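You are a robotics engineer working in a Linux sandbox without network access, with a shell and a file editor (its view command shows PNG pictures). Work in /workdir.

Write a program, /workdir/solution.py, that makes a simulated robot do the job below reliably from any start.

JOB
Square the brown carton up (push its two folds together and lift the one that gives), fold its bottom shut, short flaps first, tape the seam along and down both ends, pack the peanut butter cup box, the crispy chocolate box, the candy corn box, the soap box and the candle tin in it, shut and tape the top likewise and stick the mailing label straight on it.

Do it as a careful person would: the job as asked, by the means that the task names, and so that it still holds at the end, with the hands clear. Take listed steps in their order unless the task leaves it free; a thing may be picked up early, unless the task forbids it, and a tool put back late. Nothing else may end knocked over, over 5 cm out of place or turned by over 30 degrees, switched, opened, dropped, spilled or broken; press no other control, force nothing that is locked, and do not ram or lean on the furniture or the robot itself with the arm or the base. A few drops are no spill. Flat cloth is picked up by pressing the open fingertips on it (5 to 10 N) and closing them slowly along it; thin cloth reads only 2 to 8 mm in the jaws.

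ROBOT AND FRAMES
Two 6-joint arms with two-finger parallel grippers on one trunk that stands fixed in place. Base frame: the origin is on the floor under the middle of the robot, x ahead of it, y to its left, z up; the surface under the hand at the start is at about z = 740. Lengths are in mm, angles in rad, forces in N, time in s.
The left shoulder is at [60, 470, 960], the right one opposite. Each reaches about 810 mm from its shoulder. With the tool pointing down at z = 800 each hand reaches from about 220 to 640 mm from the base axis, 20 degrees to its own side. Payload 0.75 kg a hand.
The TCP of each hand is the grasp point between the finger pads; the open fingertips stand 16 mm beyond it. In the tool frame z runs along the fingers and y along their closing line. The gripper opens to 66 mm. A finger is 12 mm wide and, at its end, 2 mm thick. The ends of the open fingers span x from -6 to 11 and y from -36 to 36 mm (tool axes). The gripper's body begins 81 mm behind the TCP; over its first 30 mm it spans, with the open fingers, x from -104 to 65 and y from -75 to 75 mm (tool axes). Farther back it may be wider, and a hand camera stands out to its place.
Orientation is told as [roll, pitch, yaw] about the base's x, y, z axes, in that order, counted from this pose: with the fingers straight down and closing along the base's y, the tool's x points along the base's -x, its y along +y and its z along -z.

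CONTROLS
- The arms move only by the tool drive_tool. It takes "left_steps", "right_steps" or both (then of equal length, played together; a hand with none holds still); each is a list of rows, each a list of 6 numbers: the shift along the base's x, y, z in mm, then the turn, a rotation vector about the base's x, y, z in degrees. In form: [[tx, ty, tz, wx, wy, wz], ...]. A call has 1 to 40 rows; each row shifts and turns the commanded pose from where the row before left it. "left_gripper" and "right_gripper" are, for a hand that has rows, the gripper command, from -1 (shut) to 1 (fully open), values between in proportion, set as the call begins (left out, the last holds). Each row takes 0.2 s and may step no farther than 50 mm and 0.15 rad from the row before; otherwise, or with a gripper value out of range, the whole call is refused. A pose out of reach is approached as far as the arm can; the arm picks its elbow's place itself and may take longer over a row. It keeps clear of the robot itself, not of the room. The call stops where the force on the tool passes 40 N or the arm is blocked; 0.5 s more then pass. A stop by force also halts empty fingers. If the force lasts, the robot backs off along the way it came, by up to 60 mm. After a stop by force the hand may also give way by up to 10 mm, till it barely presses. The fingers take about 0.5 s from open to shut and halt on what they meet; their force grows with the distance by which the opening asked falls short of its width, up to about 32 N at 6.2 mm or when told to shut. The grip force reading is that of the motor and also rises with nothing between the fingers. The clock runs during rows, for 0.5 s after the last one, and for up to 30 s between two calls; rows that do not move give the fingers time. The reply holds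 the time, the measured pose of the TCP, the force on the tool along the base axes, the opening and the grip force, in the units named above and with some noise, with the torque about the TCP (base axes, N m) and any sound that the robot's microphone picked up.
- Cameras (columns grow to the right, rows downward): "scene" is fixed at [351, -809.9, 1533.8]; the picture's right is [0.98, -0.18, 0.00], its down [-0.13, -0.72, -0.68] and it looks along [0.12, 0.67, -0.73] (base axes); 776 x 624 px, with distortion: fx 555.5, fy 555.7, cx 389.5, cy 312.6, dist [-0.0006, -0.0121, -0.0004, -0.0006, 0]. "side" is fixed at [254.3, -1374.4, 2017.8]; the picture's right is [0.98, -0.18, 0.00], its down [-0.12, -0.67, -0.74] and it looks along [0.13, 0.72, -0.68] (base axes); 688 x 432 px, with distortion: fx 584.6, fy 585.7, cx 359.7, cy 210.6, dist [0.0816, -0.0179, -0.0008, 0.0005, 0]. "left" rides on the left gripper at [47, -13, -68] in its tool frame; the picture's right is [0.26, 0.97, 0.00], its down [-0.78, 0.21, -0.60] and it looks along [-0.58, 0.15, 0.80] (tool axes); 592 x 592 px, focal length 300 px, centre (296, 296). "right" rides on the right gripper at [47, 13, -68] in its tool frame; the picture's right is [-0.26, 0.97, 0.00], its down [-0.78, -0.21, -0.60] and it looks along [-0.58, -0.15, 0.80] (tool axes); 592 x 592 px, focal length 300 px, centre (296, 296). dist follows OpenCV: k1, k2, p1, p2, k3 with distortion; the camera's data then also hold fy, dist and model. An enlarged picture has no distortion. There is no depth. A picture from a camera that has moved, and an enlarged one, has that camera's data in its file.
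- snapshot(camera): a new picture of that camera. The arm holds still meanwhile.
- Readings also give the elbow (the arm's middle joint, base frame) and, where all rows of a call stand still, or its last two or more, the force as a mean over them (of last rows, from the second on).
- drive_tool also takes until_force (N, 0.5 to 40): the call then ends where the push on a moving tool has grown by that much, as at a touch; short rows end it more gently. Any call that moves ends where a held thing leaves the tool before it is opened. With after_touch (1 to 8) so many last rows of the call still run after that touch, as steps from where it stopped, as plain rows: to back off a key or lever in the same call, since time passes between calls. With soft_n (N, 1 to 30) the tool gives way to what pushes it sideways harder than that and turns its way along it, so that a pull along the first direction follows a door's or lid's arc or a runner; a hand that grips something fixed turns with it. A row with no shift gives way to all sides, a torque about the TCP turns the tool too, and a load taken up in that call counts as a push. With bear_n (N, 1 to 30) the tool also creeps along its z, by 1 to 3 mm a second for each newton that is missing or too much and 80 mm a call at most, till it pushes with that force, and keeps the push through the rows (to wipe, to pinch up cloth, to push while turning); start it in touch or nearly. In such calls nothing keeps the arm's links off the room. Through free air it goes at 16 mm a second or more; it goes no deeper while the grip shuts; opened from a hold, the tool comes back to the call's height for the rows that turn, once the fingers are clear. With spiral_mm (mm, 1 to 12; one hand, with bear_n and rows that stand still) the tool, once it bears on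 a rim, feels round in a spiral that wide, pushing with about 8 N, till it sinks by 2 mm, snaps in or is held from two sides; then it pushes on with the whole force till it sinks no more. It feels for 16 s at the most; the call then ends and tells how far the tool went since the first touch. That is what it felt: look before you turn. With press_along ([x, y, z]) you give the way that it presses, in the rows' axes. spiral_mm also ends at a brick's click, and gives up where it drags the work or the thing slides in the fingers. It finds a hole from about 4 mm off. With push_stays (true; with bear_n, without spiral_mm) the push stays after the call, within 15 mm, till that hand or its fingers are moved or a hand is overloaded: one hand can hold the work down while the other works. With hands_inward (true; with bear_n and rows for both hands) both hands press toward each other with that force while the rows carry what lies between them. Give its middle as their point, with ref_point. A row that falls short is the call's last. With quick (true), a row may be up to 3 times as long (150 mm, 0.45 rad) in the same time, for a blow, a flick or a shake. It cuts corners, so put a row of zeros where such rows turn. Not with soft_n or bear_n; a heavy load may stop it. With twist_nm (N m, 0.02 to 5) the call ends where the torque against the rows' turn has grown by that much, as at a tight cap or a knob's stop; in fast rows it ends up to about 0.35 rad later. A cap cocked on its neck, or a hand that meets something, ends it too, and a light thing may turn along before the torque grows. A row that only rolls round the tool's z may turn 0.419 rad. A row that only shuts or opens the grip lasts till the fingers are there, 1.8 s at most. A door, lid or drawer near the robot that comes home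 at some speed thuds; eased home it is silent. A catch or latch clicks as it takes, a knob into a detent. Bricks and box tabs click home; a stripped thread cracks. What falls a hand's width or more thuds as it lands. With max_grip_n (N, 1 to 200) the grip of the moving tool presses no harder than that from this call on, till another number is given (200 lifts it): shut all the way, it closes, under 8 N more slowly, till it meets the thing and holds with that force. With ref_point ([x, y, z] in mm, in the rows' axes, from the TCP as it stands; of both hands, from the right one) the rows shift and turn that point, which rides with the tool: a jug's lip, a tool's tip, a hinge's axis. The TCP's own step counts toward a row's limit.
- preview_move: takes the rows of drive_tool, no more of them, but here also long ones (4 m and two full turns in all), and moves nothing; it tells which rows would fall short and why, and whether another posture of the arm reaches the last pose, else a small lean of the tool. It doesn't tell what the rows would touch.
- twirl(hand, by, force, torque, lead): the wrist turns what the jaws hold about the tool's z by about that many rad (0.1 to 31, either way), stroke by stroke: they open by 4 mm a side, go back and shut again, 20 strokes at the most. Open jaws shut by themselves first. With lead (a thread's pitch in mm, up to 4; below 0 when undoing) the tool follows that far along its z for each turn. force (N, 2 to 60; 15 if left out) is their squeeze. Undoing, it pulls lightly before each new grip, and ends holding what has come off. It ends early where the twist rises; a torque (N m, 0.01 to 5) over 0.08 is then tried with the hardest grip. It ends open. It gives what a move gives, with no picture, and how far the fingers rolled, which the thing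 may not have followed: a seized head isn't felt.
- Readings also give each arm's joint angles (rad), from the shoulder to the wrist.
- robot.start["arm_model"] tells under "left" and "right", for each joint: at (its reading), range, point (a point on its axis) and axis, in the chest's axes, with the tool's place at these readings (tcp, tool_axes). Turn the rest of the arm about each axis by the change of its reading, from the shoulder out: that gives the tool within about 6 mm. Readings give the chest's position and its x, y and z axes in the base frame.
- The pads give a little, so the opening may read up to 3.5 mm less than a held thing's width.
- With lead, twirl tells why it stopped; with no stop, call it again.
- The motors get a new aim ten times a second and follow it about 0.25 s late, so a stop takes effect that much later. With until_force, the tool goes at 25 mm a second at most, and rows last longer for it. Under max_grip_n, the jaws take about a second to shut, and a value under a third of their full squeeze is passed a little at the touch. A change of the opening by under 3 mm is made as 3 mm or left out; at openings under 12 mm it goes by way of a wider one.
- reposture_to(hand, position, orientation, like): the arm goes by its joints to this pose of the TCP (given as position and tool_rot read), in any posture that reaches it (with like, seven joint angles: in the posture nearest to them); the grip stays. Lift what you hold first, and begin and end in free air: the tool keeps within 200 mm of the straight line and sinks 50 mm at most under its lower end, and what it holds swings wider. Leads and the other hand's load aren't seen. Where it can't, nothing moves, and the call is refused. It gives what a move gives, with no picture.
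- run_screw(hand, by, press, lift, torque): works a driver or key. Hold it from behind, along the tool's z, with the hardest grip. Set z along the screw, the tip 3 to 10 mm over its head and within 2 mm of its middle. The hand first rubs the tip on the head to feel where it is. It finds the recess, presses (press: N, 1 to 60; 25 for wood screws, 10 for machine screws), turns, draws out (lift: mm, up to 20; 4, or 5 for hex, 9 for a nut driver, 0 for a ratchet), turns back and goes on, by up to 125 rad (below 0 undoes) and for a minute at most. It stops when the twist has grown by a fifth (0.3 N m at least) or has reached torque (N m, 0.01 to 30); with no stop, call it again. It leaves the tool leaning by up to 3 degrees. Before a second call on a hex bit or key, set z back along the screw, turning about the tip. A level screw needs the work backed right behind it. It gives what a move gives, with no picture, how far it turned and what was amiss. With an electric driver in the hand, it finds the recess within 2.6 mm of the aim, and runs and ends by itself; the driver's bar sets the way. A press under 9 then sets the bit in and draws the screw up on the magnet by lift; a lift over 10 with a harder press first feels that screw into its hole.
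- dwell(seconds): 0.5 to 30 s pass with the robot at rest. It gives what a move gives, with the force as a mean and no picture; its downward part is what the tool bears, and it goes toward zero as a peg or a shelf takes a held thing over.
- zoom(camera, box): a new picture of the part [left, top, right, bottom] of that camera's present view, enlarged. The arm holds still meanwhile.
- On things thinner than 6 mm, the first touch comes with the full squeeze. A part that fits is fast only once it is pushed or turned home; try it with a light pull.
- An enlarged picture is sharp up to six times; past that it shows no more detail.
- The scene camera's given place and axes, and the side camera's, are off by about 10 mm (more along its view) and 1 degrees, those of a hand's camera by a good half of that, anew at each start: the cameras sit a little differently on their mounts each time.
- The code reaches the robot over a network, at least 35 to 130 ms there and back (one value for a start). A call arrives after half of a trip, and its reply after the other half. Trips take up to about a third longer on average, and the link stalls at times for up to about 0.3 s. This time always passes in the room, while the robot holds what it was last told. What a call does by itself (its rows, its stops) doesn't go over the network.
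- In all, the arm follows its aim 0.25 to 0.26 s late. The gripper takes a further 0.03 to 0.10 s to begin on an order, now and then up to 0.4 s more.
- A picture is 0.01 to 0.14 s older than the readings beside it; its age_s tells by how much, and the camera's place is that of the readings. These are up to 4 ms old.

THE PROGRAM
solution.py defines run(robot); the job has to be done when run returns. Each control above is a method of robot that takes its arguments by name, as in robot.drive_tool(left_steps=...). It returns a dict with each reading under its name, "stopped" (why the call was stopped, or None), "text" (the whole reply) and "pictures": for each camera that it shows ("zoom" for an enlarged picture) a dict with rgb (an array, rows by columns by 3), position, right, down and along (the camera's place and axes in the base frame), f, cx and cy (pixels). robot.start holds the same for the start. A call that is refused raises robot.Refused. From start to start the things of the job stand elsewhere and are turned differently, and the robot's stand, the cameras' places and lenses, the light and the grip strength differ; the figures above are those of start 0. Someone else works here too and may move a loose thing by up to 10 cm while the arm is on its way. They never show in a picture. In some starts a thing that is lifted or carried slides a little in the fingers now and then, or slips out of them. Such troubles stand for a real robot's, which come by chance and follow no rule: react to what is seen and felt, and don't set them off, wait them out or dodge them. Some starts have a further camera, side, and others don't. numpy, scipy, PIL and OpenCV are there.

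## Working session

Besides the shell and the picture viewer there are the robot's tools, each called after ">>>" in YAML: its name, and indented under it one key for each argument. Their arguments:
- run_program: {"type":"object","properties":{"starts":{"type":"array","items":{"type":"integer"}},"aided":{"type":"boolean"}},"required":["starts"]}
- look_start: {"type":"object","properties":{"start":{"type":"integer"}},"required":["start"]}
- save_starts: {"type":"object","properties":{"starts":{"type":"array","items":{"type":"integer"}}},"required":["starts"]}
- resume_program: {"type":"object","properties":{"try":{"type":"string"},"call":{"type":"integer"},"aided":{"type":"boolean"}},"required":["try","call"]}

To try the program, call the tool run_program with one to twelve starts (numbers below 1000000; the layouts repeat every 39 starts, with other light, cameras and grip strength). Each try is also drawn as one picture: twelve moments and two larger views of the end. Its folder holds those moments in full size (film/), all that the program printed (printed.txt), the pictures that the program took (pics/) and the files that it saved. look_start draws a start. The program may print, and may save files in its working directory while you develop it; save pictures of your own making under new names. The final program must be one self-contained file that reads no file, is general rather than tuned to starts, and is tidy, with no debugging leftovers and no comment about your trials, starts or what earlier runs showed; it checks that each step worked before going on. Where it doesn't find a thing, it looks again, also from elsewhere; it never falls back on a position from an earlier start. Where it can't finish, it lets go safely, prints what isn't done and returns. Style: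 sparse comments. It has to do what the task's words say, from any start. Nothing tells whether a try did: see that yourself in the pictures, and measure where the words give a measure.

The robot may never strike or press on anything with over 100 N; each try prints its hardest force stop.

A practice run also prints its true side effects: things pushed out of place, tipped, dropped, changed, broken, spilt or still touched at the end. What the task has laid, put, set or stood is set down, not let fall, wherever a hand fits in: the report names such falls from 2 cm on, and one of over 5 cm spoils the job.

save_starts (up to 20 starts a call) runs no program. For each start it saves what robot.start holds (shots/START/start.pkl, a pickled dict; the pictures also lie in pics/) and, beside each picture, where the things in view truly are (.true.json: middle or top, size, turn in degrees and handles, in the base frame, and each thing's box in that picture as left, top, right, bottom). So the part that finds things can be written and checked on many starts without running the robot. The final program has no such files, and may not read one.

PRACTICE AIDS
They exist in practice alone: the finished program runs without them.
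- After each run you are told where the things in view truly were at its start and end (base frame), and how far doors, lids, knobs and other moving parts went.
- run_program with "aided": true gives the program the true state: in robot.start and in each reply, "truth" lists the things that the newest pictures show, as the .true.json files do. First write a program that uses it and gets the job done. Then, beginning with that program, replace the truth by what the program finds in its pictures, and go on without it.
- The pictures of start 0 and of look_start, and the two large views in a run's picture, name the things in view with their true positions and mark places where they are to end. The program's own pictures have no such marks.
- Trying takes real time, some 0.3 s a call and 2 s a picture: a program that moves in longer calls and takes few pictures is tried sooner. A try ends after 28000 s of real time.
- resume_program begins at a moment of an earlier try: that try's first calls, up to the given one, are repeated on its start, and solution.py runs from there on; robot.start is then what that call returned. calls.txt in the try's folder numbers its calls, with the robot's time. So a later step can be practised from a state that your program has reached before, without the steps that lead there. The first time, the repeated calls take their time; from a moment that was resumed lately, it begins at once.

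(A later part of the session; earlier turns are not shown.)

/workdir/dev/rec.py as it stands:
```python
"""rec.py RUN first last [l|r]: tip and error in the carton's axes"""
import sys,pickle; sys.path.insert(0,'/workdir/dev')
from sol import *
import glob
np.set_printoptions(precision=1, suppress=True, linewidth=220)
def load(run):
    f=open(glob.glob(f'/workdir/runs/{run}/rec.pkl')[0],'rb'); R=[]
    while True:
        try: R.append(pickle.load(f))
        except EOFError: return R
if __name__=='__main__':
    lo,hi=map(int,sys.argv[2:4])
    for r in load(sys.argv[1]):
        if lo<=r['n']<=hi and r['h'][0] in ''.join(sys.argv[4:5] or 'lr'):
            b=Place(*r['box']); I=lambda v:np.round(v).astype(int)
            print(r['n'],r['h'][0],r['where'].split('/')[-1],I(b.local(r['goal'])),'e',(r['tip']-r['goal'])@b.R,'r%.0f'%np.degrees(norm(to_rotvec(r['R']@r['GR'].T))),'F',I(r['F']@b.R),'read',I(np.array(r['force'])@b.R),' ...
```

>>> run_program:
  starts: [119,126,123,152,143,139]
  aided: true

```text
start 119: the program ran to its end; ended at 1050 s after 512 calls; force stops 0; side effects: none; picture: runs/109_start119/film.png
truly, at the start (base frame, mm): brown carton middle [442.0, 1.0, 742.0], turned -102.0 degrees; peanut butter cup box middle [337.0, 436.0, 760.0], turned 96.0 degrees; brown carton inside top [399.0, 10.0, 828.0], turned -102.0 degrees; crispy chocolate box middle [430.0, 445.0, 759.0], turned 98.0 degrees; candy corn box middle [350.0, 302.0, 761.0], turned 93.0 degrees; soap box middle [442.0, 316.0, 761.0], turned 96.0 degrees; candle tin middle [413.0, 219.0, 764.0], turned 6.0 degrees; mailing label middle [490.0, -537.0, 821.0], turned -79.0 degrees; brown carton front bottom flap middle [351.0, 21.0, 742.0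], turned to 0.0 degrees (shut 90.0, open 0.0); brown carton left bottom flap middle [362.0, 54.0, 749.0], turned to 0.0 degrees (shut 90.0, open 0.0); brown carton back bottom flap middle [314.0, -145.0, 752.0], turned to 0.0 degrees (shut 90.0, open 0.0); brown carton left wall middle [450.0, 35.0, 749.0], turned to 2.0 degrees (shut 90.0, open 0.0); brown carton back wall middle [406.0, -165.0, 752.0], turned to 178.0 degrees (shut 90.0, open 0.0); brown carton right bottom flap middle [311.0, -181.0, 745.0], turned to -0.0 degrees (shut 90.0, open 0.0); brown carton right wall middle [399.0, -200.0, 745.0], turned to 2.0 degrees (shut 90.0, open 0.0); brown carton front top flap middle [534.0, -19.0, 742.0], turned to 0.0 degrees (shut 90.0, open 0.0)
truly, at the end (base frame, mm): brown carton middle [455.0, 41.0, 792.0], turned -34.0 degrees; peanut butter cup box middle [361.0, -46.0, 761.0], turned 148.0 degrees; brown carton inside top [407.0, -31.0, 748.0], turned -34.0 degrees; crispy chocolate box middle [391.0, 25.0, 760.0], turned 146.0 degrees; candy corn box middle [392.0, 26.0, 788.0], turned 147.0 degrees; soap box middle [335.0, -20.0, 790.0], turned 147.0 degrees; candle tin middle [391.0, -57.0, 793.0], turned 20.0 degrees; mailing label middle [390.0, -65.0, 845.0], turned 56.0 degrees; brown carton left top flap middle [345.0, 12.0, 839.0], turned to 89.9 degrees (shut 90.0, open 0.0); brown carton back top flap middle [388.0, -71.0, 843.0], turned to 90.1 degrees (shut 90.0, open 0.0); brown carton front top flap middle [431.0, 5.0, 843.0], turned to 90.2 degrees (shut 90.0, open 0.0); brown carton back wall middle [364.0, -107.0, 792.0], turned to 92.2 degrees (shut 90.0, open 0.0); brown carton right top flap middle [474.0, -78.0, 835.0], turned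 to 95.1 degrees (shut 90.0, open 0.0); brown carton left wall middle [308.0, 35.0, 792.0], turned to 87.8 degrees (shut 90.0, open 0.0); brown carton right wall middle [511.0, -101.0, 792.0], turned to 87.8 degrees (shut 90.0, open 0.0); brown carton left bottom flap middle [345.0, 12.0, 745.0], turned to 89.7 degrees (shut 90.0, open 0.0)
truly, parts that move: brown carton front bottom flap turns from 90 (shut) to 0 (open) degrees: 0 at the start, 0 to 90.5 on the way, 90 at the end; brown carton left bottom flap turns from 90 (shut) to 0 (open) degrees: 0 at the start, -1.4 to 156.1 on the way, 89.7 at the end; brown carton back bottom flap turns from 90 (shut) to 0 (open) degrees: 0 at the start, 0 to 90.6 on the way, 90 at the end; brown carton left wall turns from 90 (shut) to 0 (open) degrees: 2 at the start, 2 to 135 on the way, 87.8 at the end; brown carton back wall turns from 90 (shut) to 0 (open) degrees: 178 at the start, 45 to 178 on the way, 92.2 at the end; brown carton right bottom flap turns from 90 (shut) to 0 (open) degrees: -0 at the start, -0.6 to 157 on the way, 91.3 at the end; brown carton right wall turns from 90 (shut) to 0 (open) degrees: 2 at the start, 2 to 135 on the way, 87.8 at the end; brown carton front top flap turns from 90 (shut) to 0 (open) degrees: 0 at the start, -0.2 to 90.3 on the way, 90.2 at the end
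The label is 0.3 degrees off straight.

start 126: the program ran to its end; ended at 1036 s after 492 calls; force stops 0; side effects: none; picture: runs/109_start126/film.png
truly, at the start (base frame, mm): brown carton middle [440.0, 94.0, 742.0], turned -110.0 degrees; peanut butter cup box middle [446.0, 312.0, 760.0], turned -161.0 degrees; brown carton inside top [398.0, 109.0, 828.0], turned -110.0 degrees; crispy chocolate box middle [416.0, 400.0, 759.0], turned -159.0 degrees; candy corn box middle [574.0, 356.0, 761.0], turned -164.0 degrees; soap box middle [539.0, 442.0, 761.0], turned -161.0 degrees; candle tin middle [639.0, 437.0, 764.0], turned 109.0 degrees; mailing label middle [502.0, -467.0, 821.0], turned -73.0 degrees; brown carton back wall middle [383.0, -66.0, 752.0], turned to 178.0 degrees (shut 90.0, open 0.0); brown carton back bottom flap middle [295.0, -35.0, 752.0], turned to 0.0 degrees (shut 90.0, open 0.0); brown carton back top flap middle [472.0, -98.0, 752.0], turned to 0.0 degrees (shut 90.0, open 0.0); brown carton front bottom flap middle [352.0, 125.0, 742.0], turned to 0.0 degrees (shut 90.0, open 0.0); brown carton left bottom flap middle [367.0, 157.0, 749.0], turned to 0.0 degrees (shut 90.0, open 0.0); brown carton left wall middle [452.0, 127.0, 749.0], turned to 2.0 degrees (shut 90.0, open 0.0); brown carton front top flap middle [529.0, 62.0, 742.0], turned to 0.0 degrees (shut 90.0, open 0.0); treat board middle [521.0, 386.0, 743.0], turned 109.0 degrees
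truly, at the end (base frame, mm): brown carton middle [439.0, 49.0, 792.0], turned -32.0 degrees; peanut butter cup box middle [353.0, -42.0, 761.0], turned 149.0 degrees; brown carton inside top [394.0, -24.0, 748.0], turned -32.0 degrees; crispy chocolate box middle [382.0, 29.0, 760.0], turned 149.0 degrees; candy corn box middle [381.0, 28.0, 788.0], turned 149.0 degrees; soap box middle [325.0, -22.0, 792.0], turned 150.0 degrees; candle tin middle [383.0, -57.0, 791.0], turned 83.0 degrees; mailing label middle [379.0, -64.0, 845.0], turned 58.0 degrees; brown carton left top flap middle [330.0, 17.0, 839.0], turned to 89.9 degrees (shut 90.0, open 0.0); brown carton back top flap middle [376.0, -65.0, 843.0], turned to 90.2 degrees (shut 90.0, open 0.0); brown carton front top flap middle [417.0, 13.0, 843.0], turned to 90.2 degrees (shut 90.0, open 0.0); brown carton back wall middle [353.0, -101.0, 792.0], turned to 92.2 degrees (shut 90.0, open 0.0); brown carton right top flap middle [463.0, -69.0, 837.0], turned to 93.5 degrees (shut 90.0, open 0.0); brown carton left wall middle [293.0, 38.0, 792.0], turned to 87.8 degrees (shut 90.0, open 0.0); brown carton right wall middle [500.0, -90.0, 792.0], turned to 87.8 degrees (shut 90.0, open 0.0); brown carton left bottom flap middle [330.0, 17.0, 745.0], turned to 89.7 degrees (shut 90.0, open 0.0)
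truly, parts that move: brown carton back wall turns from 90 (shut) to 0 (open) degrees: 178 at the start, 45 to 178 on the way, 92.2 at the end; brown carton back bottom flap turns from 90 (shut) to 0 (open) degrees: 0 at the start, 0 to 90.4 on the way, 90 at the end; brown carton back top flap turns from 90 (shut) to 0 (open) degrees: 0 at the start, -1.1 to 90.3 on the way, 90.2 at the end; brown carton front bottom flap turns from 90 (shut) to 0 (open) degrees: 0 at the start, 0 to 90.5 on the way, 90 at the end; brown carton left bottom flap turns from 90 (shut) to 0 (open) degrees: 0 at the start, -0.2 to 155.5 on the way, 89.7 at the end; brown carton left wall turns from 90 (shut) to 0 (open) degrees: 2 at the start, 2 to 135 on the way, 87.8 at the end; brown carton front top flap turns from 90 (shut) to 0 (open) degrees: 0 at the start, 0 to 90.3 on the way, 90.2 at the end; brown carton right top flap turns from 90 (shut) to 0 (open) degrees: -0 at the start, -0.1 to 154 on the way, 93.5 at the end
The label is 0.3 degrees off straight.

start 123: the program ran to its end; ended at 1062 s after 512 calls; force stops 0; side effects: none; picture: runs/109_start123/film.png
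truly, at the start (base frame, mm): brown carton middle [483.0, 37.0, 742.0], turned -93.0 degrees; peanut butter cup box middle [678.0, 377.0, 760.0], turned -36.0 degrees; brown carton inside top [439.0, 40.0, 829.0], turned -93.0 degrees; crispy chocolate box middle [624.0, 302.0, 759.0], turned -34.0 degrees; candy corn box middle [568.0, 456.0, 761.0], turned -39.0 degrees; soap box middle [518.0, 377.0, 761.0], turned -36.0 degrees; candle tin middle [465.0, 463.0, 764.0], turned -126.0 degrees; mailing label middle [503.0, -470.0, 821.0], turned -98.0 degrees; brown carton back bottom flap middle [380.0, -127.0, 752.0], turned to 0.0 degrees (shut 90.0, open 0.0); brown carton front bottom flap middle [389.0, 42.0, 742.0], turned to -0.0 degrees (shut 90.0, open 0.0); brown carton left bottom flap middle [395.0, 77.0, 749.0], turned to 0.0 degrees (shut 90.0, open 0.0); brown carton right bottom flap middle [381.0, -162.0, 745.0], turned to 0.2 degrees (shut 90.0, open 0.0); brown carton back wall middle [473.0, -133.0, 752.0], turned to 178.0 degrees (shut 90.0, open 0.0); brown carton left wall middle [485.0, 72.0, 749.0], turned to 2.0 degrees (shut 90.0, open 0.0); brown carton right wall middle [471.0, -168.0, 745.0], turned to 2.0 degrees (shut 90.0, open 0.0); brown carton back top flap middle [567.0, -138.0, 752.0], turned to 0.0 degrees (shut 90.0, open 0.0)
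truly, at the end (base frame, mm): brown carton middle [492.0, 12.0, 792.0], turned -37.0 degrees; peanut butter cup box middle [397.0, -71.0, 761.0], turned -35.0 degrees; brown carton inside top [440.0, -57.0, 748.0], turned -37.0 degrees; crispy chocolate box middle [431.0, -3.0, 760.0], turned -36.0 degrees; candy corn box middle [432.0, -2.0, 788.0], turned -37.0 degrees; soap box middle [376.0, -48.0, 791.0], turned -36.0 degrees; candle tin middle [428.0, -88.0, 791.0], turned -161.0 degrees; mailing label middle [421.0, -94.0, 845.0], turned 53.0 degrees; brown carton left top flap middle [380.0, -11.0, 839.0], turned to 89.9 degrees (shut 90.0, open 0.0); brown carton back top flap middle [419.0, -96.0, 843.0], turned to 90.2 degrees (shut 90.0, open 0.0); brown carton front top flap middle [466.0, -22.0, 843.0], turned to 90.1 degrees (shut 90.0, open 0.0); brown carton back wall middle [393.0, -130.0, 792.0], turned to 92.1 degrees (shut 90.0, open 0.0); brown carton right top flap middle [505.0, -107.0, 836.0], turned to 94.3 degrees (shut 90.0, open 0.0); brown carton left wall middle [345.0, 14.0, 792.0], turned to 87.9 degrees (shut 90.0, open 0.0); brown carton right wall middle [540.0, -132.0, 792.0], turned to 87.9 degrees (shut 90.0, open 0.0); brown carton left bottom flap middle [380.0, -11.0, 745.0], turned to 89.7 degrees (shut 90.0, open 0.0)
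truly, parts that move: brown carton back bottom flap turns from 90 (shut) to 0 (open) degrees: 0 at the start, -0.1 to 90.5 on the way, 90 at the end; brown carton front bottom flap turns from 90 (shut) to 0 (open) degrees: -0 at the start, -0 to 90.5 on the way, 90 at the end; brown carton left bottom flap turns from 90 (shut) to 0 (open) degrees: 0 at the start, -1 to 154.3 on the way, 89.7 at the end; brown carton right bottom flap turns from 90 (shut) to 0 (open) degrees: 0.2 at the start, 0.1 to 156.7 on the way, 91.3 at the end; brown carton back wall turns from 90 (shut) to 0 (open) degrees: 178 at the start, 45 to 178 on the way, 92.1 at the end; brown carton left wall turns from 90 (shut) to 0 (open) degrees: 2 at the start, 2 to 135 on the way, 87.9 at the end; brown carton right wall turns from 90 (shut) to 0 (open) degrees: 2 at the start, 2 to 135 on the way, 87.9 at the end; brown carton back top flap turns from 90 (shut) to 0 (open) degrees: 0 at the start, 0 to 90.3 on the way, 90.2 at the end
The label is 0.4 degrees off straight.

start 152: the program ran to its end; ended at 1114 s after 561 calls; force stops 1, the hardest at 40 N; side effects: none; picture: runs/109_start152/film.png
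truly, at the start (base frame, mm): brown carton middle [489.0, 175.0, 742.0], turned -90.0 degrees; peanut butter cup box middle [438.0, 590.0, 760.0], turned 101.0 degrees; brown carton inside top [444.0, 175.0, 828.0], turned -90.0 degrees; crispy chocolate box middle [529.0, 609.0, 759.0], turned 103.0 degrees; candy corn box middle [465.0, 458.0, 761.0], turned 98.0 degrees; soap box middle [555.0, 481.0, 761.0], turned 101.0 degrees; candle tin middle [536.0, 383.0, 764.0], turned 11.0 degrees; mailing label middle [514.0, -369.0, 821.0], turned -90.0 degrees; brown carton back bottom flap middle [395.0, 5.0, 752.0], turned to 0.0 degrees (shut 90.0, open 0.0); brown carton right bottom flap middle [399.0, -30.0, 745.0], turned to -0.0 degrees (shut 90.0, open 0.0); brown carton front bottom flap middle [395.0, 175.0, 742.0], turned to 0.0 degrees (shut 90.0, open 0.0); brown carton left bottom flap middle [399.0, 210.0, 749.0], turned to 0.0 degrees (shut 90.0, open 0.0); brown carton back wall middle [489.0, 5.0, 752.0], turned to 178.0 degrees (shut 90.0, open 0.0); brown carton right wall middle [489.0, -30.0, 745.0], turned to 2.0 degrees (shut 90.0, open 0.0); brown carton left wall middle [489.0, 210.0, 749.0], turned to 2.0 degrees (shut 90.0, open 0.0); treat board middle [501.0, 506.0, 743.0], turned 11.0 degrees
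truly, at the end (base frame, mm): brown carton middle [421.0, 69.0, 792.0], turned -29.0 degrees; peanut butter cup box middle [331.0, -24.0, 761.0], turned 152.0 degrees; brown carton inside top [380.0, -7.0, 748.0], turned -29.0 degrees; crispy chocolate box middle [364.0, 46.0, 760.0], turned 152.0 degrees; candy corn box middle [364.0, 46.0, 788.0], turned 152.0 degrees; soap box middle [310.0, -5.0, 790.0], turned 150.0 degrees; candle tin middle [368.0, -37.0, 793.0], turned -7.0 degrees; mailing label middle [365.0, -44.0, 845.0], turned 61.0 degrees; brown carton back top flap middle [364.0, -48.0, 843.0], turned to 90.2 degrees (shut 90.0, open 0.0); brown carton left top flap middle [314.0, 30.0, 839.0], turned to 89.9 degrees (shut 90.0, open 0.0); brown carton front top flap middle [400.0, 31.0, 843.0], turned to 90.2 degrees (shut 90.0, open 0.0); brown carton back wall middle [344.0, -86.0, 792.0], turned to 92.2 degrees (shut 90.0, open 0.0); brown carton right top flap middle [451.0, -47.0, 836.0], turned to 94.2 degrees (shut 90.0, open 0.0); brown carton left wall middle [275.0, 50.0, 792.0], turned to 87.8 degrees (shut 90.0, open 0.0); brown carton right wall middle [489.0, -67.0, 792.0], turned to 87.8 degrees (shut 90.0, open 0.0); brown carton left bottom flap middle [314.0, 30.0, 745.0], turned to 89.7 degrees (shut 90.0, open 0.0)
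truly, parts that move: brown carton back bottom flap turns from 90 (shut) to 0 (open) degrees: 0 at the start, 0 to 90.4 on the way, 90 at the end; brown carton right bottom flap turns from 90 (shut) to 0 (open) degrees: -0 at the start, -0.4 to 152.3 on the way, 89.7 at the end; brown carton front bottom flap turns from 90 (shut) to 0 (open) degrees: 0 at the start, 0 to 90.3 on the way, 90 at the end; brown carton left bottom flap turns from 90 (shut) to 0 (open) degrees: 0 at the start, -0.4 to 152.7 on the way, 89.7 at the end; brown carton back wall turns from 90 (shut) to 0 (open) degrees: 178 at the start, 45 to 178 on the way, 92.2 at the end; brown carton right wall turns from 90 (shut) to 0 (open) degrees: 2 at the start, 2 to 135 on the way, 87.8 at the end; brown carton left wall turns from 90 (shut) to 0 (open) degrees: 2 at the start, 2 to 95.8 on the way, 87.8 at the end; brown carton left top flap turns from 90 (shut) to 0 (open) degrees: 0 at the start, -0.2 to 104.3 on the way, 89.9 at the end
Trying to square the carton up: stopped in row 7 (left hand): the force on the tool passed its limit at 40 N (the readings are from after the stop); the commanded pose is now the measured one
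The label is 0.3 degrees off straight.

start 143: the program ran to its end; ended at 1092 s after 515 calls; force stops 0; side effects: none; picture: runs/109_start143/film.png
truly, at the start (base frame, mm): brown carton middle [435.0, 164.0, 742.0], turned -85.0 degrees; peanut butter cup box middle [408.0, 413.0, 760.0], turned -156.0 degrees; brown carton inside top [391.0, 161.0, 828.0], turned -85.0 degrees; crispy chocolate box middle [371.0, 498.0, 759.0], turned -154.0 degrees; candy corn box middle [532.0, 468.0, 761.0], turned -159.0 degrees; soap box middle [489.0, 551.0, 761.0], turned -156.0 degrees; candle tin middle [590.0, 554.0, 764.0], turned 114.0 degrees; mailing label middle [407.0, -358.0, 821.0], turned -94.0 degrees; brown carton back bottom flap middle [357.0, -13.0, 752.0], turned to 0.0 degrees (shut 90.0, open 0.0); brown carton right bottom flap middle [364.0, -48.0, 745.0], turned to -0.0 degrees (shut 90.0, open 0.0); brown carton front bottom flap middle [342.0, 156.0, 742.0], turned to 0.0 degrees (shut 90.0, open 0.0); brown carton back wall middle [450.0, -5.0, 752.0], turned to 178.0 degrees (shut 90.0, open 0.0); brown carton left bottom flap middle [343.0, 192.0, 749.0], turned to 0.0 degrees (shut 90.0, open 0.0); brown carton right wall middle [454.0, -40.0, 745.0], turned to 2.0 degrees (shut 90.0, open 0.0); brown carton left wall middle [432.0, 199.0, 749.0], turned to 2.0 degrees (shut 90.0, open 0.0); treat board middle [477.0, 493.0, 743.0], turned 114.0 degrees
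truly, at the end (base frame, mm): brown carton middle [373.0, 100.0, 792.0], turned -23.0 degrees; peanut butter cup box middle [301.0, -6.0, 761.0], turned 160.0 degrees; brown carton inside top [339.0, 20.0, 748.0], turned -23.0 degrees; crispy chocolate box middle [317.0, 67.0, 760.0], turned 157.0 degrees; candy corn box middle [316.0, 69.0, 788.0], turned 157.0 degrees; soap box middle [270.0, 15.0, 792.0], turned 156.0 degrees; candle tin middle [336.0, -16.0, 791.0], turned 80.0 degrees; mailing label middle [328.0, -19.0, 845.0], turned 66.0 degrees; brown carton back top flap middle [327.0, -22.0, 843.0], turned to 90.2 degrees (shut 90.0, open 0.0); brown carton front top flap middle [356.0, 60.0, 843.0], turned to 90.2 degrees (shut 90.0, open 0.0); brown carton left top flap middle [270.0, 52.0, 839.0], turned to 89.9 degrees (shut 90.0, open 0.0); brown carton back wall middle [310.0, -62.0, 792.0], turned to 92.2 degrees (shut 90.0, open 0.0); brown carton right top flap middle [413.0, -14.0, 838.0], turned to 91.1 degrees (shut 90.0, open 0.0); brown carton left wall middle [230.0, 67.0, 792.0], turned to 87.8 degrees (shut 90.0, open 0.0); black tape gun middle [414.0, -216.0, 775.0], turned -4.0 degrees; brown carton right wall middle [453.0, -30.0, 792.0], turned to 87.8 degrees (shut 90.0, open 0.0)
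truly, parts that move: brown carton back bottom flap turns from 90 (shut) to 0 (open) degrees: 0 at the start, 0 to 90.4 on the way, 90 at the end; brown carton right bottom flap turns from 90 (shut) to 0 (open) degrees: -0 at the start, -0 to 154.6 on the way, 89.7 at the end; brown carton front bottom flap turns from 90 (shut) to 0 (open) degrees: 0 at the start, 0 to 90.5 on the way, 90 at the end; brown carton back wall turns from 90 (shut) to 0 (open) degrees: 178 at the start, 45 to 178 on the way, 92.2 at the end; brown carton left bottom flap turns from 90 (shut) to 0 (open) degrees: 0 at the start, -0.3 to 155.1 on the way, 89.7 at the end; brown carton right wall turns from 90 (shut) to 0 (open) degrees: 2 at the start, 2 to 135 on the way, 87.8 at the end; brown carton left wall turns from 90 (shut) to 0 (open) degrees: 2 at the start, 2 to 135 on the way, 87.8 at the end; brown carton left top flap turns from 90 (shut) to 0 (open) degrees: 0 at the start, -0.1 to 102.1 on the way, 89.9 at the end
The label is 0.6 degrees off straight.

start 139: the program ran to its end; ended at 1053 s after 498 calls; force stops 0; side effects: none; picture: runs/109_start139/film.png
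truly, at the start (base frame, mm): brown carton middle [436.0, 106.0, 742.0], turned -120.0 degrees; peanut butter cup box middle [509.0, 563.0, 760.0], turned 17.0 degrees; brown carton inside top [398.0, 128.0, 828.0], turned -120.0 degrees; crispy chocolate box middle [536.0, 474.0, 759.0], turned 19.0 degrees; candy corn box middle [380.0, 524.0, 761.0], turned 14.0 degrees; soap box middle [411.0, 437.0, 761.0], turned 17.0 degrees; candle tin middle [311.0, 447.0, 764.0], turned -73.0 degrees; mailing label middle [433.0, -428.0, 821.0], turned -89.0 degrees; label feeder middle [459.0, -428.0, 783.0], turned -89.0 degrees; tool board middle [427.0, -354.0, 743.0], turned -89.0 degrees; treat board middle [431.0, 493.0, 743.0], turned -73.0 degrees; black tape gun middle [425.0, -286.0, 775.0], turned 1.0 degrees; brown carton left bottom flap middle [376.0, 181.0, 749.0], turned to 0.0 degrees (shut 90.0, open 0.0); brown carton front bottom flap middle [355.0, 153.0, 742.0], turned to 0.0 degrees (shut 90.0, open 0.0); brown carton left wall middle [454.0, 136.0, 749.0], turned to 2.0 degrees (shut 90.0, open 0.0)
truly, at the end (base frame, mm): brown carton middle [422.0, 58.0, 792.0], turned -30.0 degrees; peanut butter cup box middle [338.0, -36.0, 761.0], turned -28.0 degrees; brown carton inside top [378.0, -17.0, 748.0], turned -30.0 degrees; crispy chocolate box middle [362.0, 35.0, 760.0], turned -27.0 degrees; candy corn box middle [365.0, 35.0, 788.0], turned -29.0 degrees; soap box middle [312.0, -14.0, 792.0], turned -29.0 degrees; candle tin middle [372.0, -50.0, 791.0], turned -97.0 degrees; mailing label middle [363.0, -56.0, 845.0], turned 60.0 degrees; brown carton back top flap middle [362.0, -58.0, 843.0], turned to 90.2 degrees (shut 90.0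, open 0.0); brown carton left top flap middle [314.0, 22.0, 839.0], turned to 89.9 degrees (shut 90.0, open 0.0); brown carton front top flap middle [400.0, 21.0, 843.0], turned to 90.2 degrees (shut 90.0, open 0.0); brown carton back wall middle [340.0, -96.0, 792.0], turned to 92.2 degrees (shut 90.0, open 0.0); brown carton right top flap middle [448.0, -59.0, 836.0], turned to 93.8 degrees (shut 90.0, open 0.0); brown carton left wall middle [275.0, 42.0, 792.0], turned to 87.8 degrees (shut 90.0, open 0.0); black tape gun middle [430.0, -288.0, 775.0], turned 1.0 degrees; brown carton right wall middle [486.0, -80.0, 792.0], turned to 87.8 degrees (shut 90.0, open 0.0)
truly, parts that move: brown carton left bottom flap turns from 90 (shut) to 0 (open) degrees: 0 at the start, -0.3 to 155.1 on the way, 89.7 at the end; brown carton front bottom flap turns from 90 (shut) to 0 (open) degrees: 0 at the start, 0 to 90.4 on the way, 90 at the end; brown carton left wall turns from 90 (shut) to 0 (open) degrees: 2 at the start, 2 to 135 on the way, 87.8 at the end; brown carton left top flap turns from 90 (shut) to 0 (open) degrees: 0 at the start, -0.1 to 101.7 on the way, 89.9 at the end; brown carton back top flap turns from 90 (shut) to 0 (open) degrees: 0 at the start, -0.4 to 90.3 on the way, 90.2 at the end; brown carton right top flap turns from 90 (shut) to 0 (open) degrees: -0 at the start, -0 to 155 on the way, 93.8 at the end; brown carton front top flap turns from 90 (shut) to 0 (open) degrees: 0 at the start, -0.1 to 90.3 on the way, 90.2 at the end; brown carton back wall turns from 90 (shut) to 0 (open) degrees: 178 at the start, 45 to 178 on the way, 92.2 at the end
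The label is 0.0 degrees off straight.
```

```bash
cd /workdir; for s in 119 126 123 152 143 139; do echo "=== $s"; ./lg 109_start$s | grep -v "^-- [^#]*$" | grep -v "  \[[0-9]*\] \(flat\|tube\|bott\|upri\|on i\) [^E]*$" | sed 's/ heard//; s/[0-9]*://g' | cut -c1-170; done
```

```text
=== 119
  frame (-3.5, -2.3) turned 0.9 edge (244.7, 87.4) turned 0.9
  [66] tube [399.3 -92.7   1.1] d[-10.9  -1.4] -1 sl92  s0.49 ERR[-2.   2.6] -1.4 wall92
  grasp 14.1 [-2.  0.  1.]
  bare 0
  r r r r r r rr rr rr r rr r r r S
  [327] candle ti moved[18.2  9.3] 0 s0.76 
  [396] tape gun moved[  1.9 -17.2] -2 s0.86 
  [399] tape gun moved[0.2 0.9] 0 s0.93 err[1.9 3.1] 0.2
  grasp 12.3 [-0.5  0.   1.5]
  bare 0
  r r r r r r rr rr rr r rr r r r SrS
  [466] label moved[0.1 0.3] 0 s0.70 err[-0.1  1.7] -0.1
  hold [-2.  -2.5  0. ] [ 0. -0. -0.]
  [501] label on  moved[-0.8 -2.3] 0 s0.77 err[ 0.6 -0.7] 0.2
  [512] label on  moved[-0.6 -1.9] -0 s0.76 err[ 0.8 -1. ] 0.1
  PRINT The label is 0.3 degrees off straight.
END DONE @512 t=1050
=== 126
  frame (6.1, 0.2) turned 0.2 edge (255.9, 82.2) turned 0.2
  grasp 3.3 [-3.   0.   2.5]
  bare 0
  r r r r r r rr rr r r r rr r r r S
  [309] candle ti moved[-10.9  -6.1] 0 s0.67 err[ 0.6 -9.8] 0.0
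  [312] candle ti moved[-46.4 -24.2] 0 s0.72 
  [376] tape gun moved[  0.5 -15.7] -2 s0.86 
  grasp 4.2 [0. 0. 4.]
  bare 0
  r r r r r r rr rr rr r rr r r r SrS
  [452] label moved[0.3 0.2] 0 s0.73 err[-0.2  0. ] 0.6
  hold [-3.4 -0.5 -0. ] [-0.   0.  -0.5]
  [481] label on  moved[-4.1  0.1] -1 s0.89 err[-0.4 -0.1] -0.0
  [492] label on  moved[-4.3 -0.1] -0 s0.89 err[-0.2 -0.8] 0.2
  PRINT The label is 0.3 degrees off straight.
END DONE @492 t=1036
=== 123
  frame (0.6, 4.1) turned -0.5 edge (300.9, 78.7) turned -0.5
  grasp 9.6 [5. 0. 2.]
  bare 0
  r r r r r rr rr rr r rr r r r S
  [263] crispy ch moved[-6.7 -2.3] -0 s0.75 
  [398] tape gun moved[ 5.7 -2. ] -0 s0.90 
  grasp 2.1 [3. 0. 1.]
  bare 0
  r r r r r r rr rr r r r rr r r r S
  [470] label moved[0.3 0.3] 0 s0.73 err[ 0.2 -0.9] -0.3
  hold [-6.   2.5  0. ] [-0.  0.  0.]
  [501] label on  moved[-4.3  1. ] -0 s0.73 err[-0.1  0.5] -0.1
  [512] label on  moved[-3.9  0.6] -0 s0.75 err[-1.3  0.3] 0.1
  PRINT The label is 0.4 degrees off straight.
END DONE @512 t=1062
=== 152
  frame (8.0, 2.8) turned -0.0 edge (307.4, 132.2) turned 0.0
  STOP 50 square_up stopped in row 7 (left hand) the force on the tool passed its limit at 40 N
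  PRINT stopped in row 7 (left hand) the force on the tool passed its limit at 40 N
-- square the carton up #1 @60 t=112
  grasp 3.0 [3. 0. 1.]
  bare 0
  r r r r r r r rr rr r r r r r S
  [335] soap box moved[18.3  6.7] 1 s0.83 
  [338] soap box moved[39.2 13.8] 4 s0.84 
  [437] tape gun moved[ 6.5 -5.7] -1 s0.88 
  grasp 9.6 [3.  0.  1.5]
  bare 0
  r r r r r r rr rr r r rr r r r SrS
  [519] label moved[-0.1 -0.6] -0 s0.74 err[-0.4 -2. ] 0.1
  hold [-2.9 -0.5  0. ] [-0.   0.  -0.5]
  [550] label on  moved[-1.1  0.1] -0 s0.79 err[-0.6  1. ] 0.3
  [561] label on  moved[-0.8 -0.4] -0 s0.81 err[-0.8  1.7] 0.5
  PRINT The label is 0.3 degrees off straight.
END DONE @561 t=1114
=== 143
  frame (-0.7, -1.8) turned 0.5 edge (198.9, 17.2) turned 0.5
  grasp -0.6 [1.  0.  1.5]
  bare 0
  r r r r r r rr rr rr r rr r r r S
  [223] peanut bu moved[19.1 30.5] -2 s0.84 
  grasp 0.0 [1. 0. 2.]
  bare 0
  r r r r r r rr r r r rr r r r SrSrS
  [471] label moved[0.1 0.3] 0 s0.75 err[-1.4 -1.1] -0.3
  hold [-2.4  0.   0. ] [-0.   0.  -0.5]
  [504] label on  moved[-2.  -0.1] -0 s0.79 err[-0.2  0.8] 0.5
  [515] label on  moved[-1.8 -0.4] -1 s0.80 err[-0.1  0.8] 0.2
  PRINT The label is 0.6 degrees off straight.
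END DONE @515 t=1092
=== 139
  frame (4.1, 2.4) turned 0.6 edge (204.0, -10.1) turned 0.8
  grasp 0.0 [3.  0.  1.5]
  bare 0
  r r r r r r rr rr rr r rr r r r S
  [388] tape gun moved[ 5.8 -3.9] -1 s0.90 
  grasp 0.3 [3. 0. 2.]
  bare 0
  r r r r r r rr rr rr r rr r r r SrSrS
  [461] label moved[0.3 0.2] 0 s0.73 err[ 0. -1.] -0.3
  hold [-3.5 -0.   0. ] [-0.  0. -0.]
  [487] label on  moved[-2.2  0.2] 0 s0.71 err[-0.4 -0.3] 0.4
  [498] label on  moved[-2.1  0.6] 0 s0.71 err[-0.  -0.2] 0.2
  PRINT The label is 0.0 degrees off straight.
END DONE @498 t=1052
```

View /workdir/runs/109_start152/film.png

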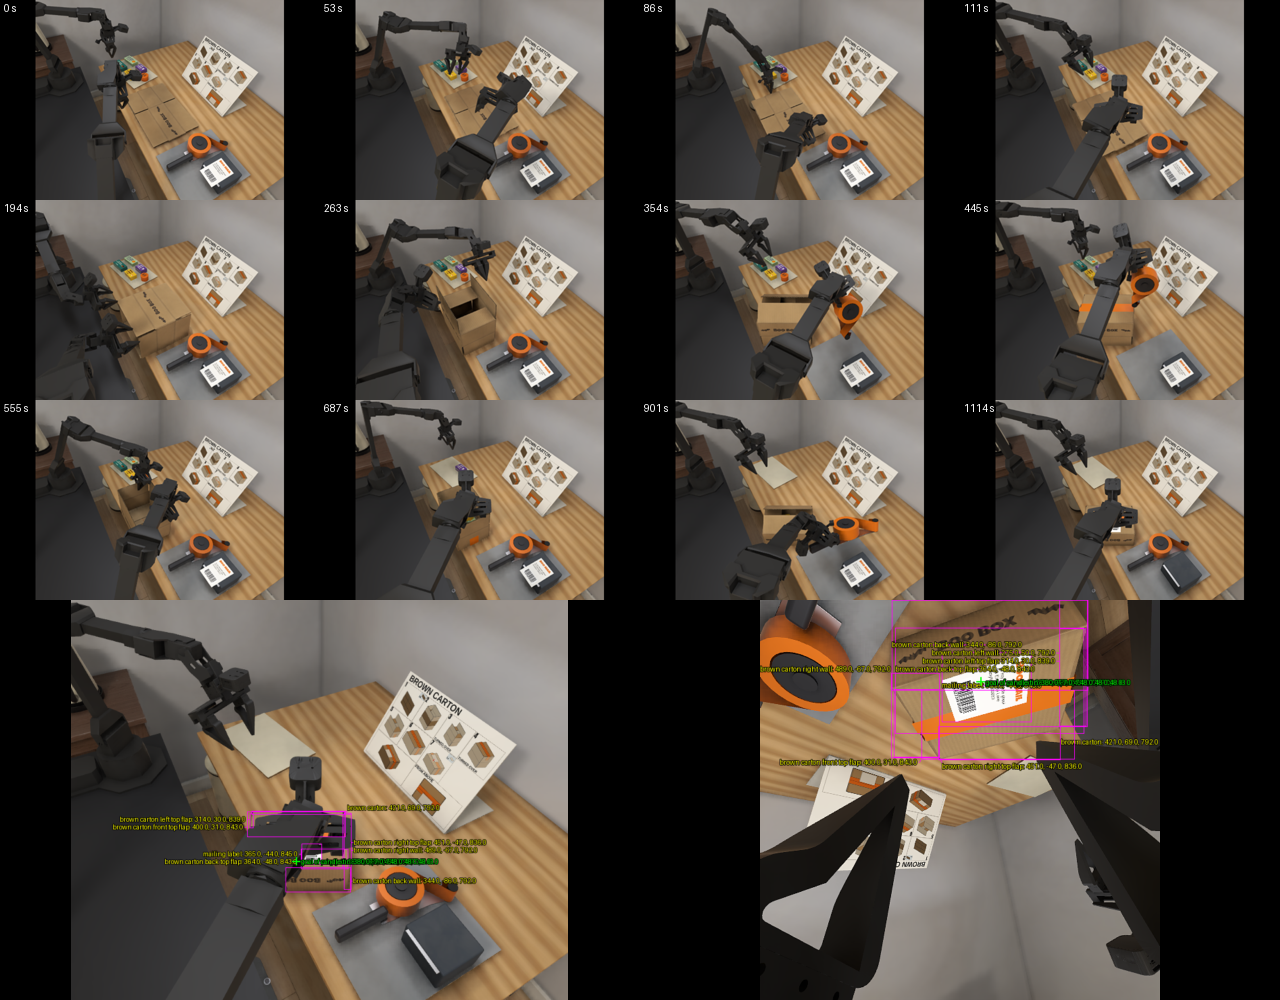

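```bash
cd /workdir; ./py dev/rec.py 109_start152 40 52 lr q | cut -c1-170; ./lg 109_start152 | sed -n 2,14p; ./py dev/rec.py 109_start152 60 85 l | cut -c1-130
```

```text
40 l approach [  0 216 755] e [ 1.  -2.3 -0.8] r0 F [0 0 0] read [-2  1  1] o0 [ 14  51 206  93  73 -52] 
40 r approach [   0 -182  767] e [1.  1.8 1.7] r0 F [0 0 0] read [-3 -2  1] o66 [ 77  73 142  15  93  69] 
41 l approach [  0 216 755] e [-0.4 -0.4 -1.3] r0 F [0 0 0] read [ 4  0 -4] o0 [ 14  51 206  93  73 -52] 
41 r approach [   0 -182  767] e [-0.9 -1.3 -1.9] r1 F [0 0 0] read [ 4  4 -2] o66 [ 76  73 143  15  92  68] 
42 r approach [   0 -182  767] e [1.6 0.4 1.2] r0 F [0 0 0] read [-1 -1 -3] o66 [ 76  73 142  15  93  69] 
43 l square_up [  0 213 741] e [-0.2  0.4  0.5] r0 F [0 0 0] read [-4  1  3] o0 [ 15  54 206  96  70 -55] 
43 r square_up [   0 -179  753] e [ 4.  -0.7  1.1] r0 F [0 0 0] read [-4 -3  2] o66 [ 76  76 141  15  90  68] 
44 r square_up [   0 -179  753] e [-1.3  3.7  0.9] r0 F [0 0 0] read [ 2  3 -2] o66 [ 78  76 142  15  90  70] 
45 r square_up [   0 -179  753] e [-0.4 -1.8 -2.5] r0 F [0 0 0] read [ 3  3 -2] o66 [ 77  76 143  15  89  68] 
46 r square_up [   0 -179  753] e [-0.6 -1.  -0.9] r1 F [0 0 0] read [ 1  0 -2] o66 [ 77  76 142  16  90  68] 
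47 l square_up [  0 207 741] e [-0.1 -0.2  0.2] r1 F [ 0 -4 -1] read [-5  6  5] o0 [ 16  55 206  98  70 -55] 
47 r square_up [   0 -173  753] e [-2.7  1.7  1.4] r1 F [0 5 0] read [ -5 -10   4] o66 [ 78  77 140  16  91  70] 
48 l square_up [  0 207 741] e [0.6 0.5 0.3] r1 F [  0 -14  -4] read [-6 20 10] o0 [ 16  55 206  98  70 -55] 
48 r square_up [   0 -173  753] e [-1.9  2.3  1.5] r1 F [ 0 16  0] read [ -5 -25   5] o66 [ 78  77 138  16  92  71] 
49 l square_up [  0 208 741] e [ 0.7 -1.7  0.1] r0 F [  0 -10  -2] read [-3 13  3] o0 [ 16  55 205  97  70 -55] 
49 r square_up [   0 -161  811] e [-3.1  0.1 -2.9] r0 F [ 0 11 -1] read [ 3 -8  1] o66 [ 84  64 142   3  92  83] 
50 l square_up [ 11  39 751] e [ -7.6 153.3  -9.4] r16 F [ 0 -4  0] read [1 1 0] o0 [ 20  56 204  98  69 -51] 
50 r square_up [  11 -174  919] e [-13.7   9.  -74.8] r15 F [  0   4 -10] read [-3 -5 -1] o66 [ 87  53 151  -9  87  94] 
51 l let_go [  3 193 741] e [0.1 1.3 0.1] r0 F [0 0 0] read [-1  2 -3] o0 [ 20  56 204  98  69 -50] 
51 r let_go [  -3 -165  844] e [1.  0.6 1.2] r0 F [0 0 0] read [-1 -4 -2] o66 [ 87  53 150  -9  87  94] 
52 l let_go [  3 193 741] e [ 4.  -8.9 16.4] r2 F [0 0 0] read [-8  1 20] o60 [ 21  52 204  99  70 -47] 
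52 r let_go [  -3 -165  844] e [ 25.5 -20.5   9.8] r2 F [0 0 0] read [ -2 -16   8] o66 [ 81  52 150 -11  88  91] 
  frame (8.0, 2.8) turned -0.0 edge (307.4, 132.2) turned 0.0
-- square the carton up @27 t=56
  [37] flat [412.1  91.8  -0.1] d[7.1 0. ] -0 sl2  s0.38
  STOP 50 square_up stopped in row 7 (left hand): the force on the tool passed its limit at 40 N
  PRINT stopped in row 7 (left hand): the force on the tool passed its limit at 40 N
  [60] tube [408.2  64.4   0.1] d[-14.8  72.7] 0 sl8  s0.40
-- square the carton up #1 @60 t=112
  [75] tube [418.2  -5.6   0.7] d[-4.7  8.4] 1 sl92  s0.58
-- stand it bottom up @75 t=181
  [87] bott [383.3  -1.    0.1] d[-4.4 -1.9] 0 sl90  s0.31
-- fold the bottom's short flaps @87 t=214
  [99] bott [384.6   0.5   0.3] d[1.4 1.5] 0 sl88 sL93 sR94 s0.35
-- fold the bottom's long flaps @99 t=254
61 l approach [  0 215 942] e [-0.2 -0.1 -0.2] r0 F [0 0 0] read [1 0 1] o0 
62 l approach [  0 215 755] e [ 0.2  2.9 -1.7] r0 F [0 0 0] read [-3  0  2] o0 
63 l approach [  0 215 755] e [ 0.6 -0.8 -0.7] r0 F [0 0 0] read [-1  1 -2] o0 
64 l square_up [  0 212 741] e [-0.2 -2.8  1.3] r0 F [0 0 0] read [-3  1  3] o0 
65 l square_up [  0 206 741] e [-0.2 -0.9  0.5] r1 F [ 0 -4 -1] read [-4  7  2] o0 
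66 l square_up [  0 206 741] e [ 0.  -1.   0.1] r1 F [  0 -14  -4] read [-9 23 12] o0 
67 l square_up [ 14  61 751] e [-6.1 -6.3 -1.3] r1 F [ 0 -4  0] read [ 1  0 -2] o0 
68 l square_up [ 14 211 941] e [ 1.1 -2.5  1.3] r0 F [0 0 0] read [ 1  0 -3] o0 
72 l rise [ 14 211 942] e [ 2.3 -0.8  4.2] r0 F [0 0 0] read [-1  0 -1] o0 
73 l inspect [ -39   85 1033] e [ 1.5 -0.3 -2. ] r0 F [0 0 0] read [ 0  1 -3] o66 
76 l approach [-139  122  942] e [-0.1  0.6 -0.1] r0 F [0 0 0] read [ 1 -1  2] o66 
77 l approach [-139  121  880] e [-0.5 -0.6 -0. ] r0 F [0 0 0] read [-1 -1  1] o66 
78 l tip_up [-83 121 854] e [ 0.2 -0.2  0.3] r0 F [0 0 0] read [0 4 2] o66 
79 l tip_up [-83 121 854] e [ 0.5 -0.6  0.3] r0 F [0 0 0] read [-1  3  2] o2 
80 l tip_up [ -4 128 978] e [-0.6  0.9 -0.5] r0 F [0 0 0] read [-6  4 -3] o2 
81 l tip_up [ -4 128 958] e [-1.3 -0.2  2.6] r1 F [0 0 0] read [ 7 -6  4] o2 
82 l tip_up [ -4 128 958] e [-1.9  0.4  1.6] r0 F [0 0 0] read [ 5 -4  1] o66 
83 l tip_up [ -6 134 998] e [ 0.4  0.4 -0.1] r0 F [0 0 0] read [-1  1 -2] o66 
84 l rise [ -21  147 1038] e [-0.5  0.9 -2. ] r1 F [0 0 0] read [ 1  0 -2] o66 
85 l inspect [ -79  176 1123] e [ 1.4 -0.5 -1.4] r1 F [0 0 0] read [ 2 -4  2] o66 
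```

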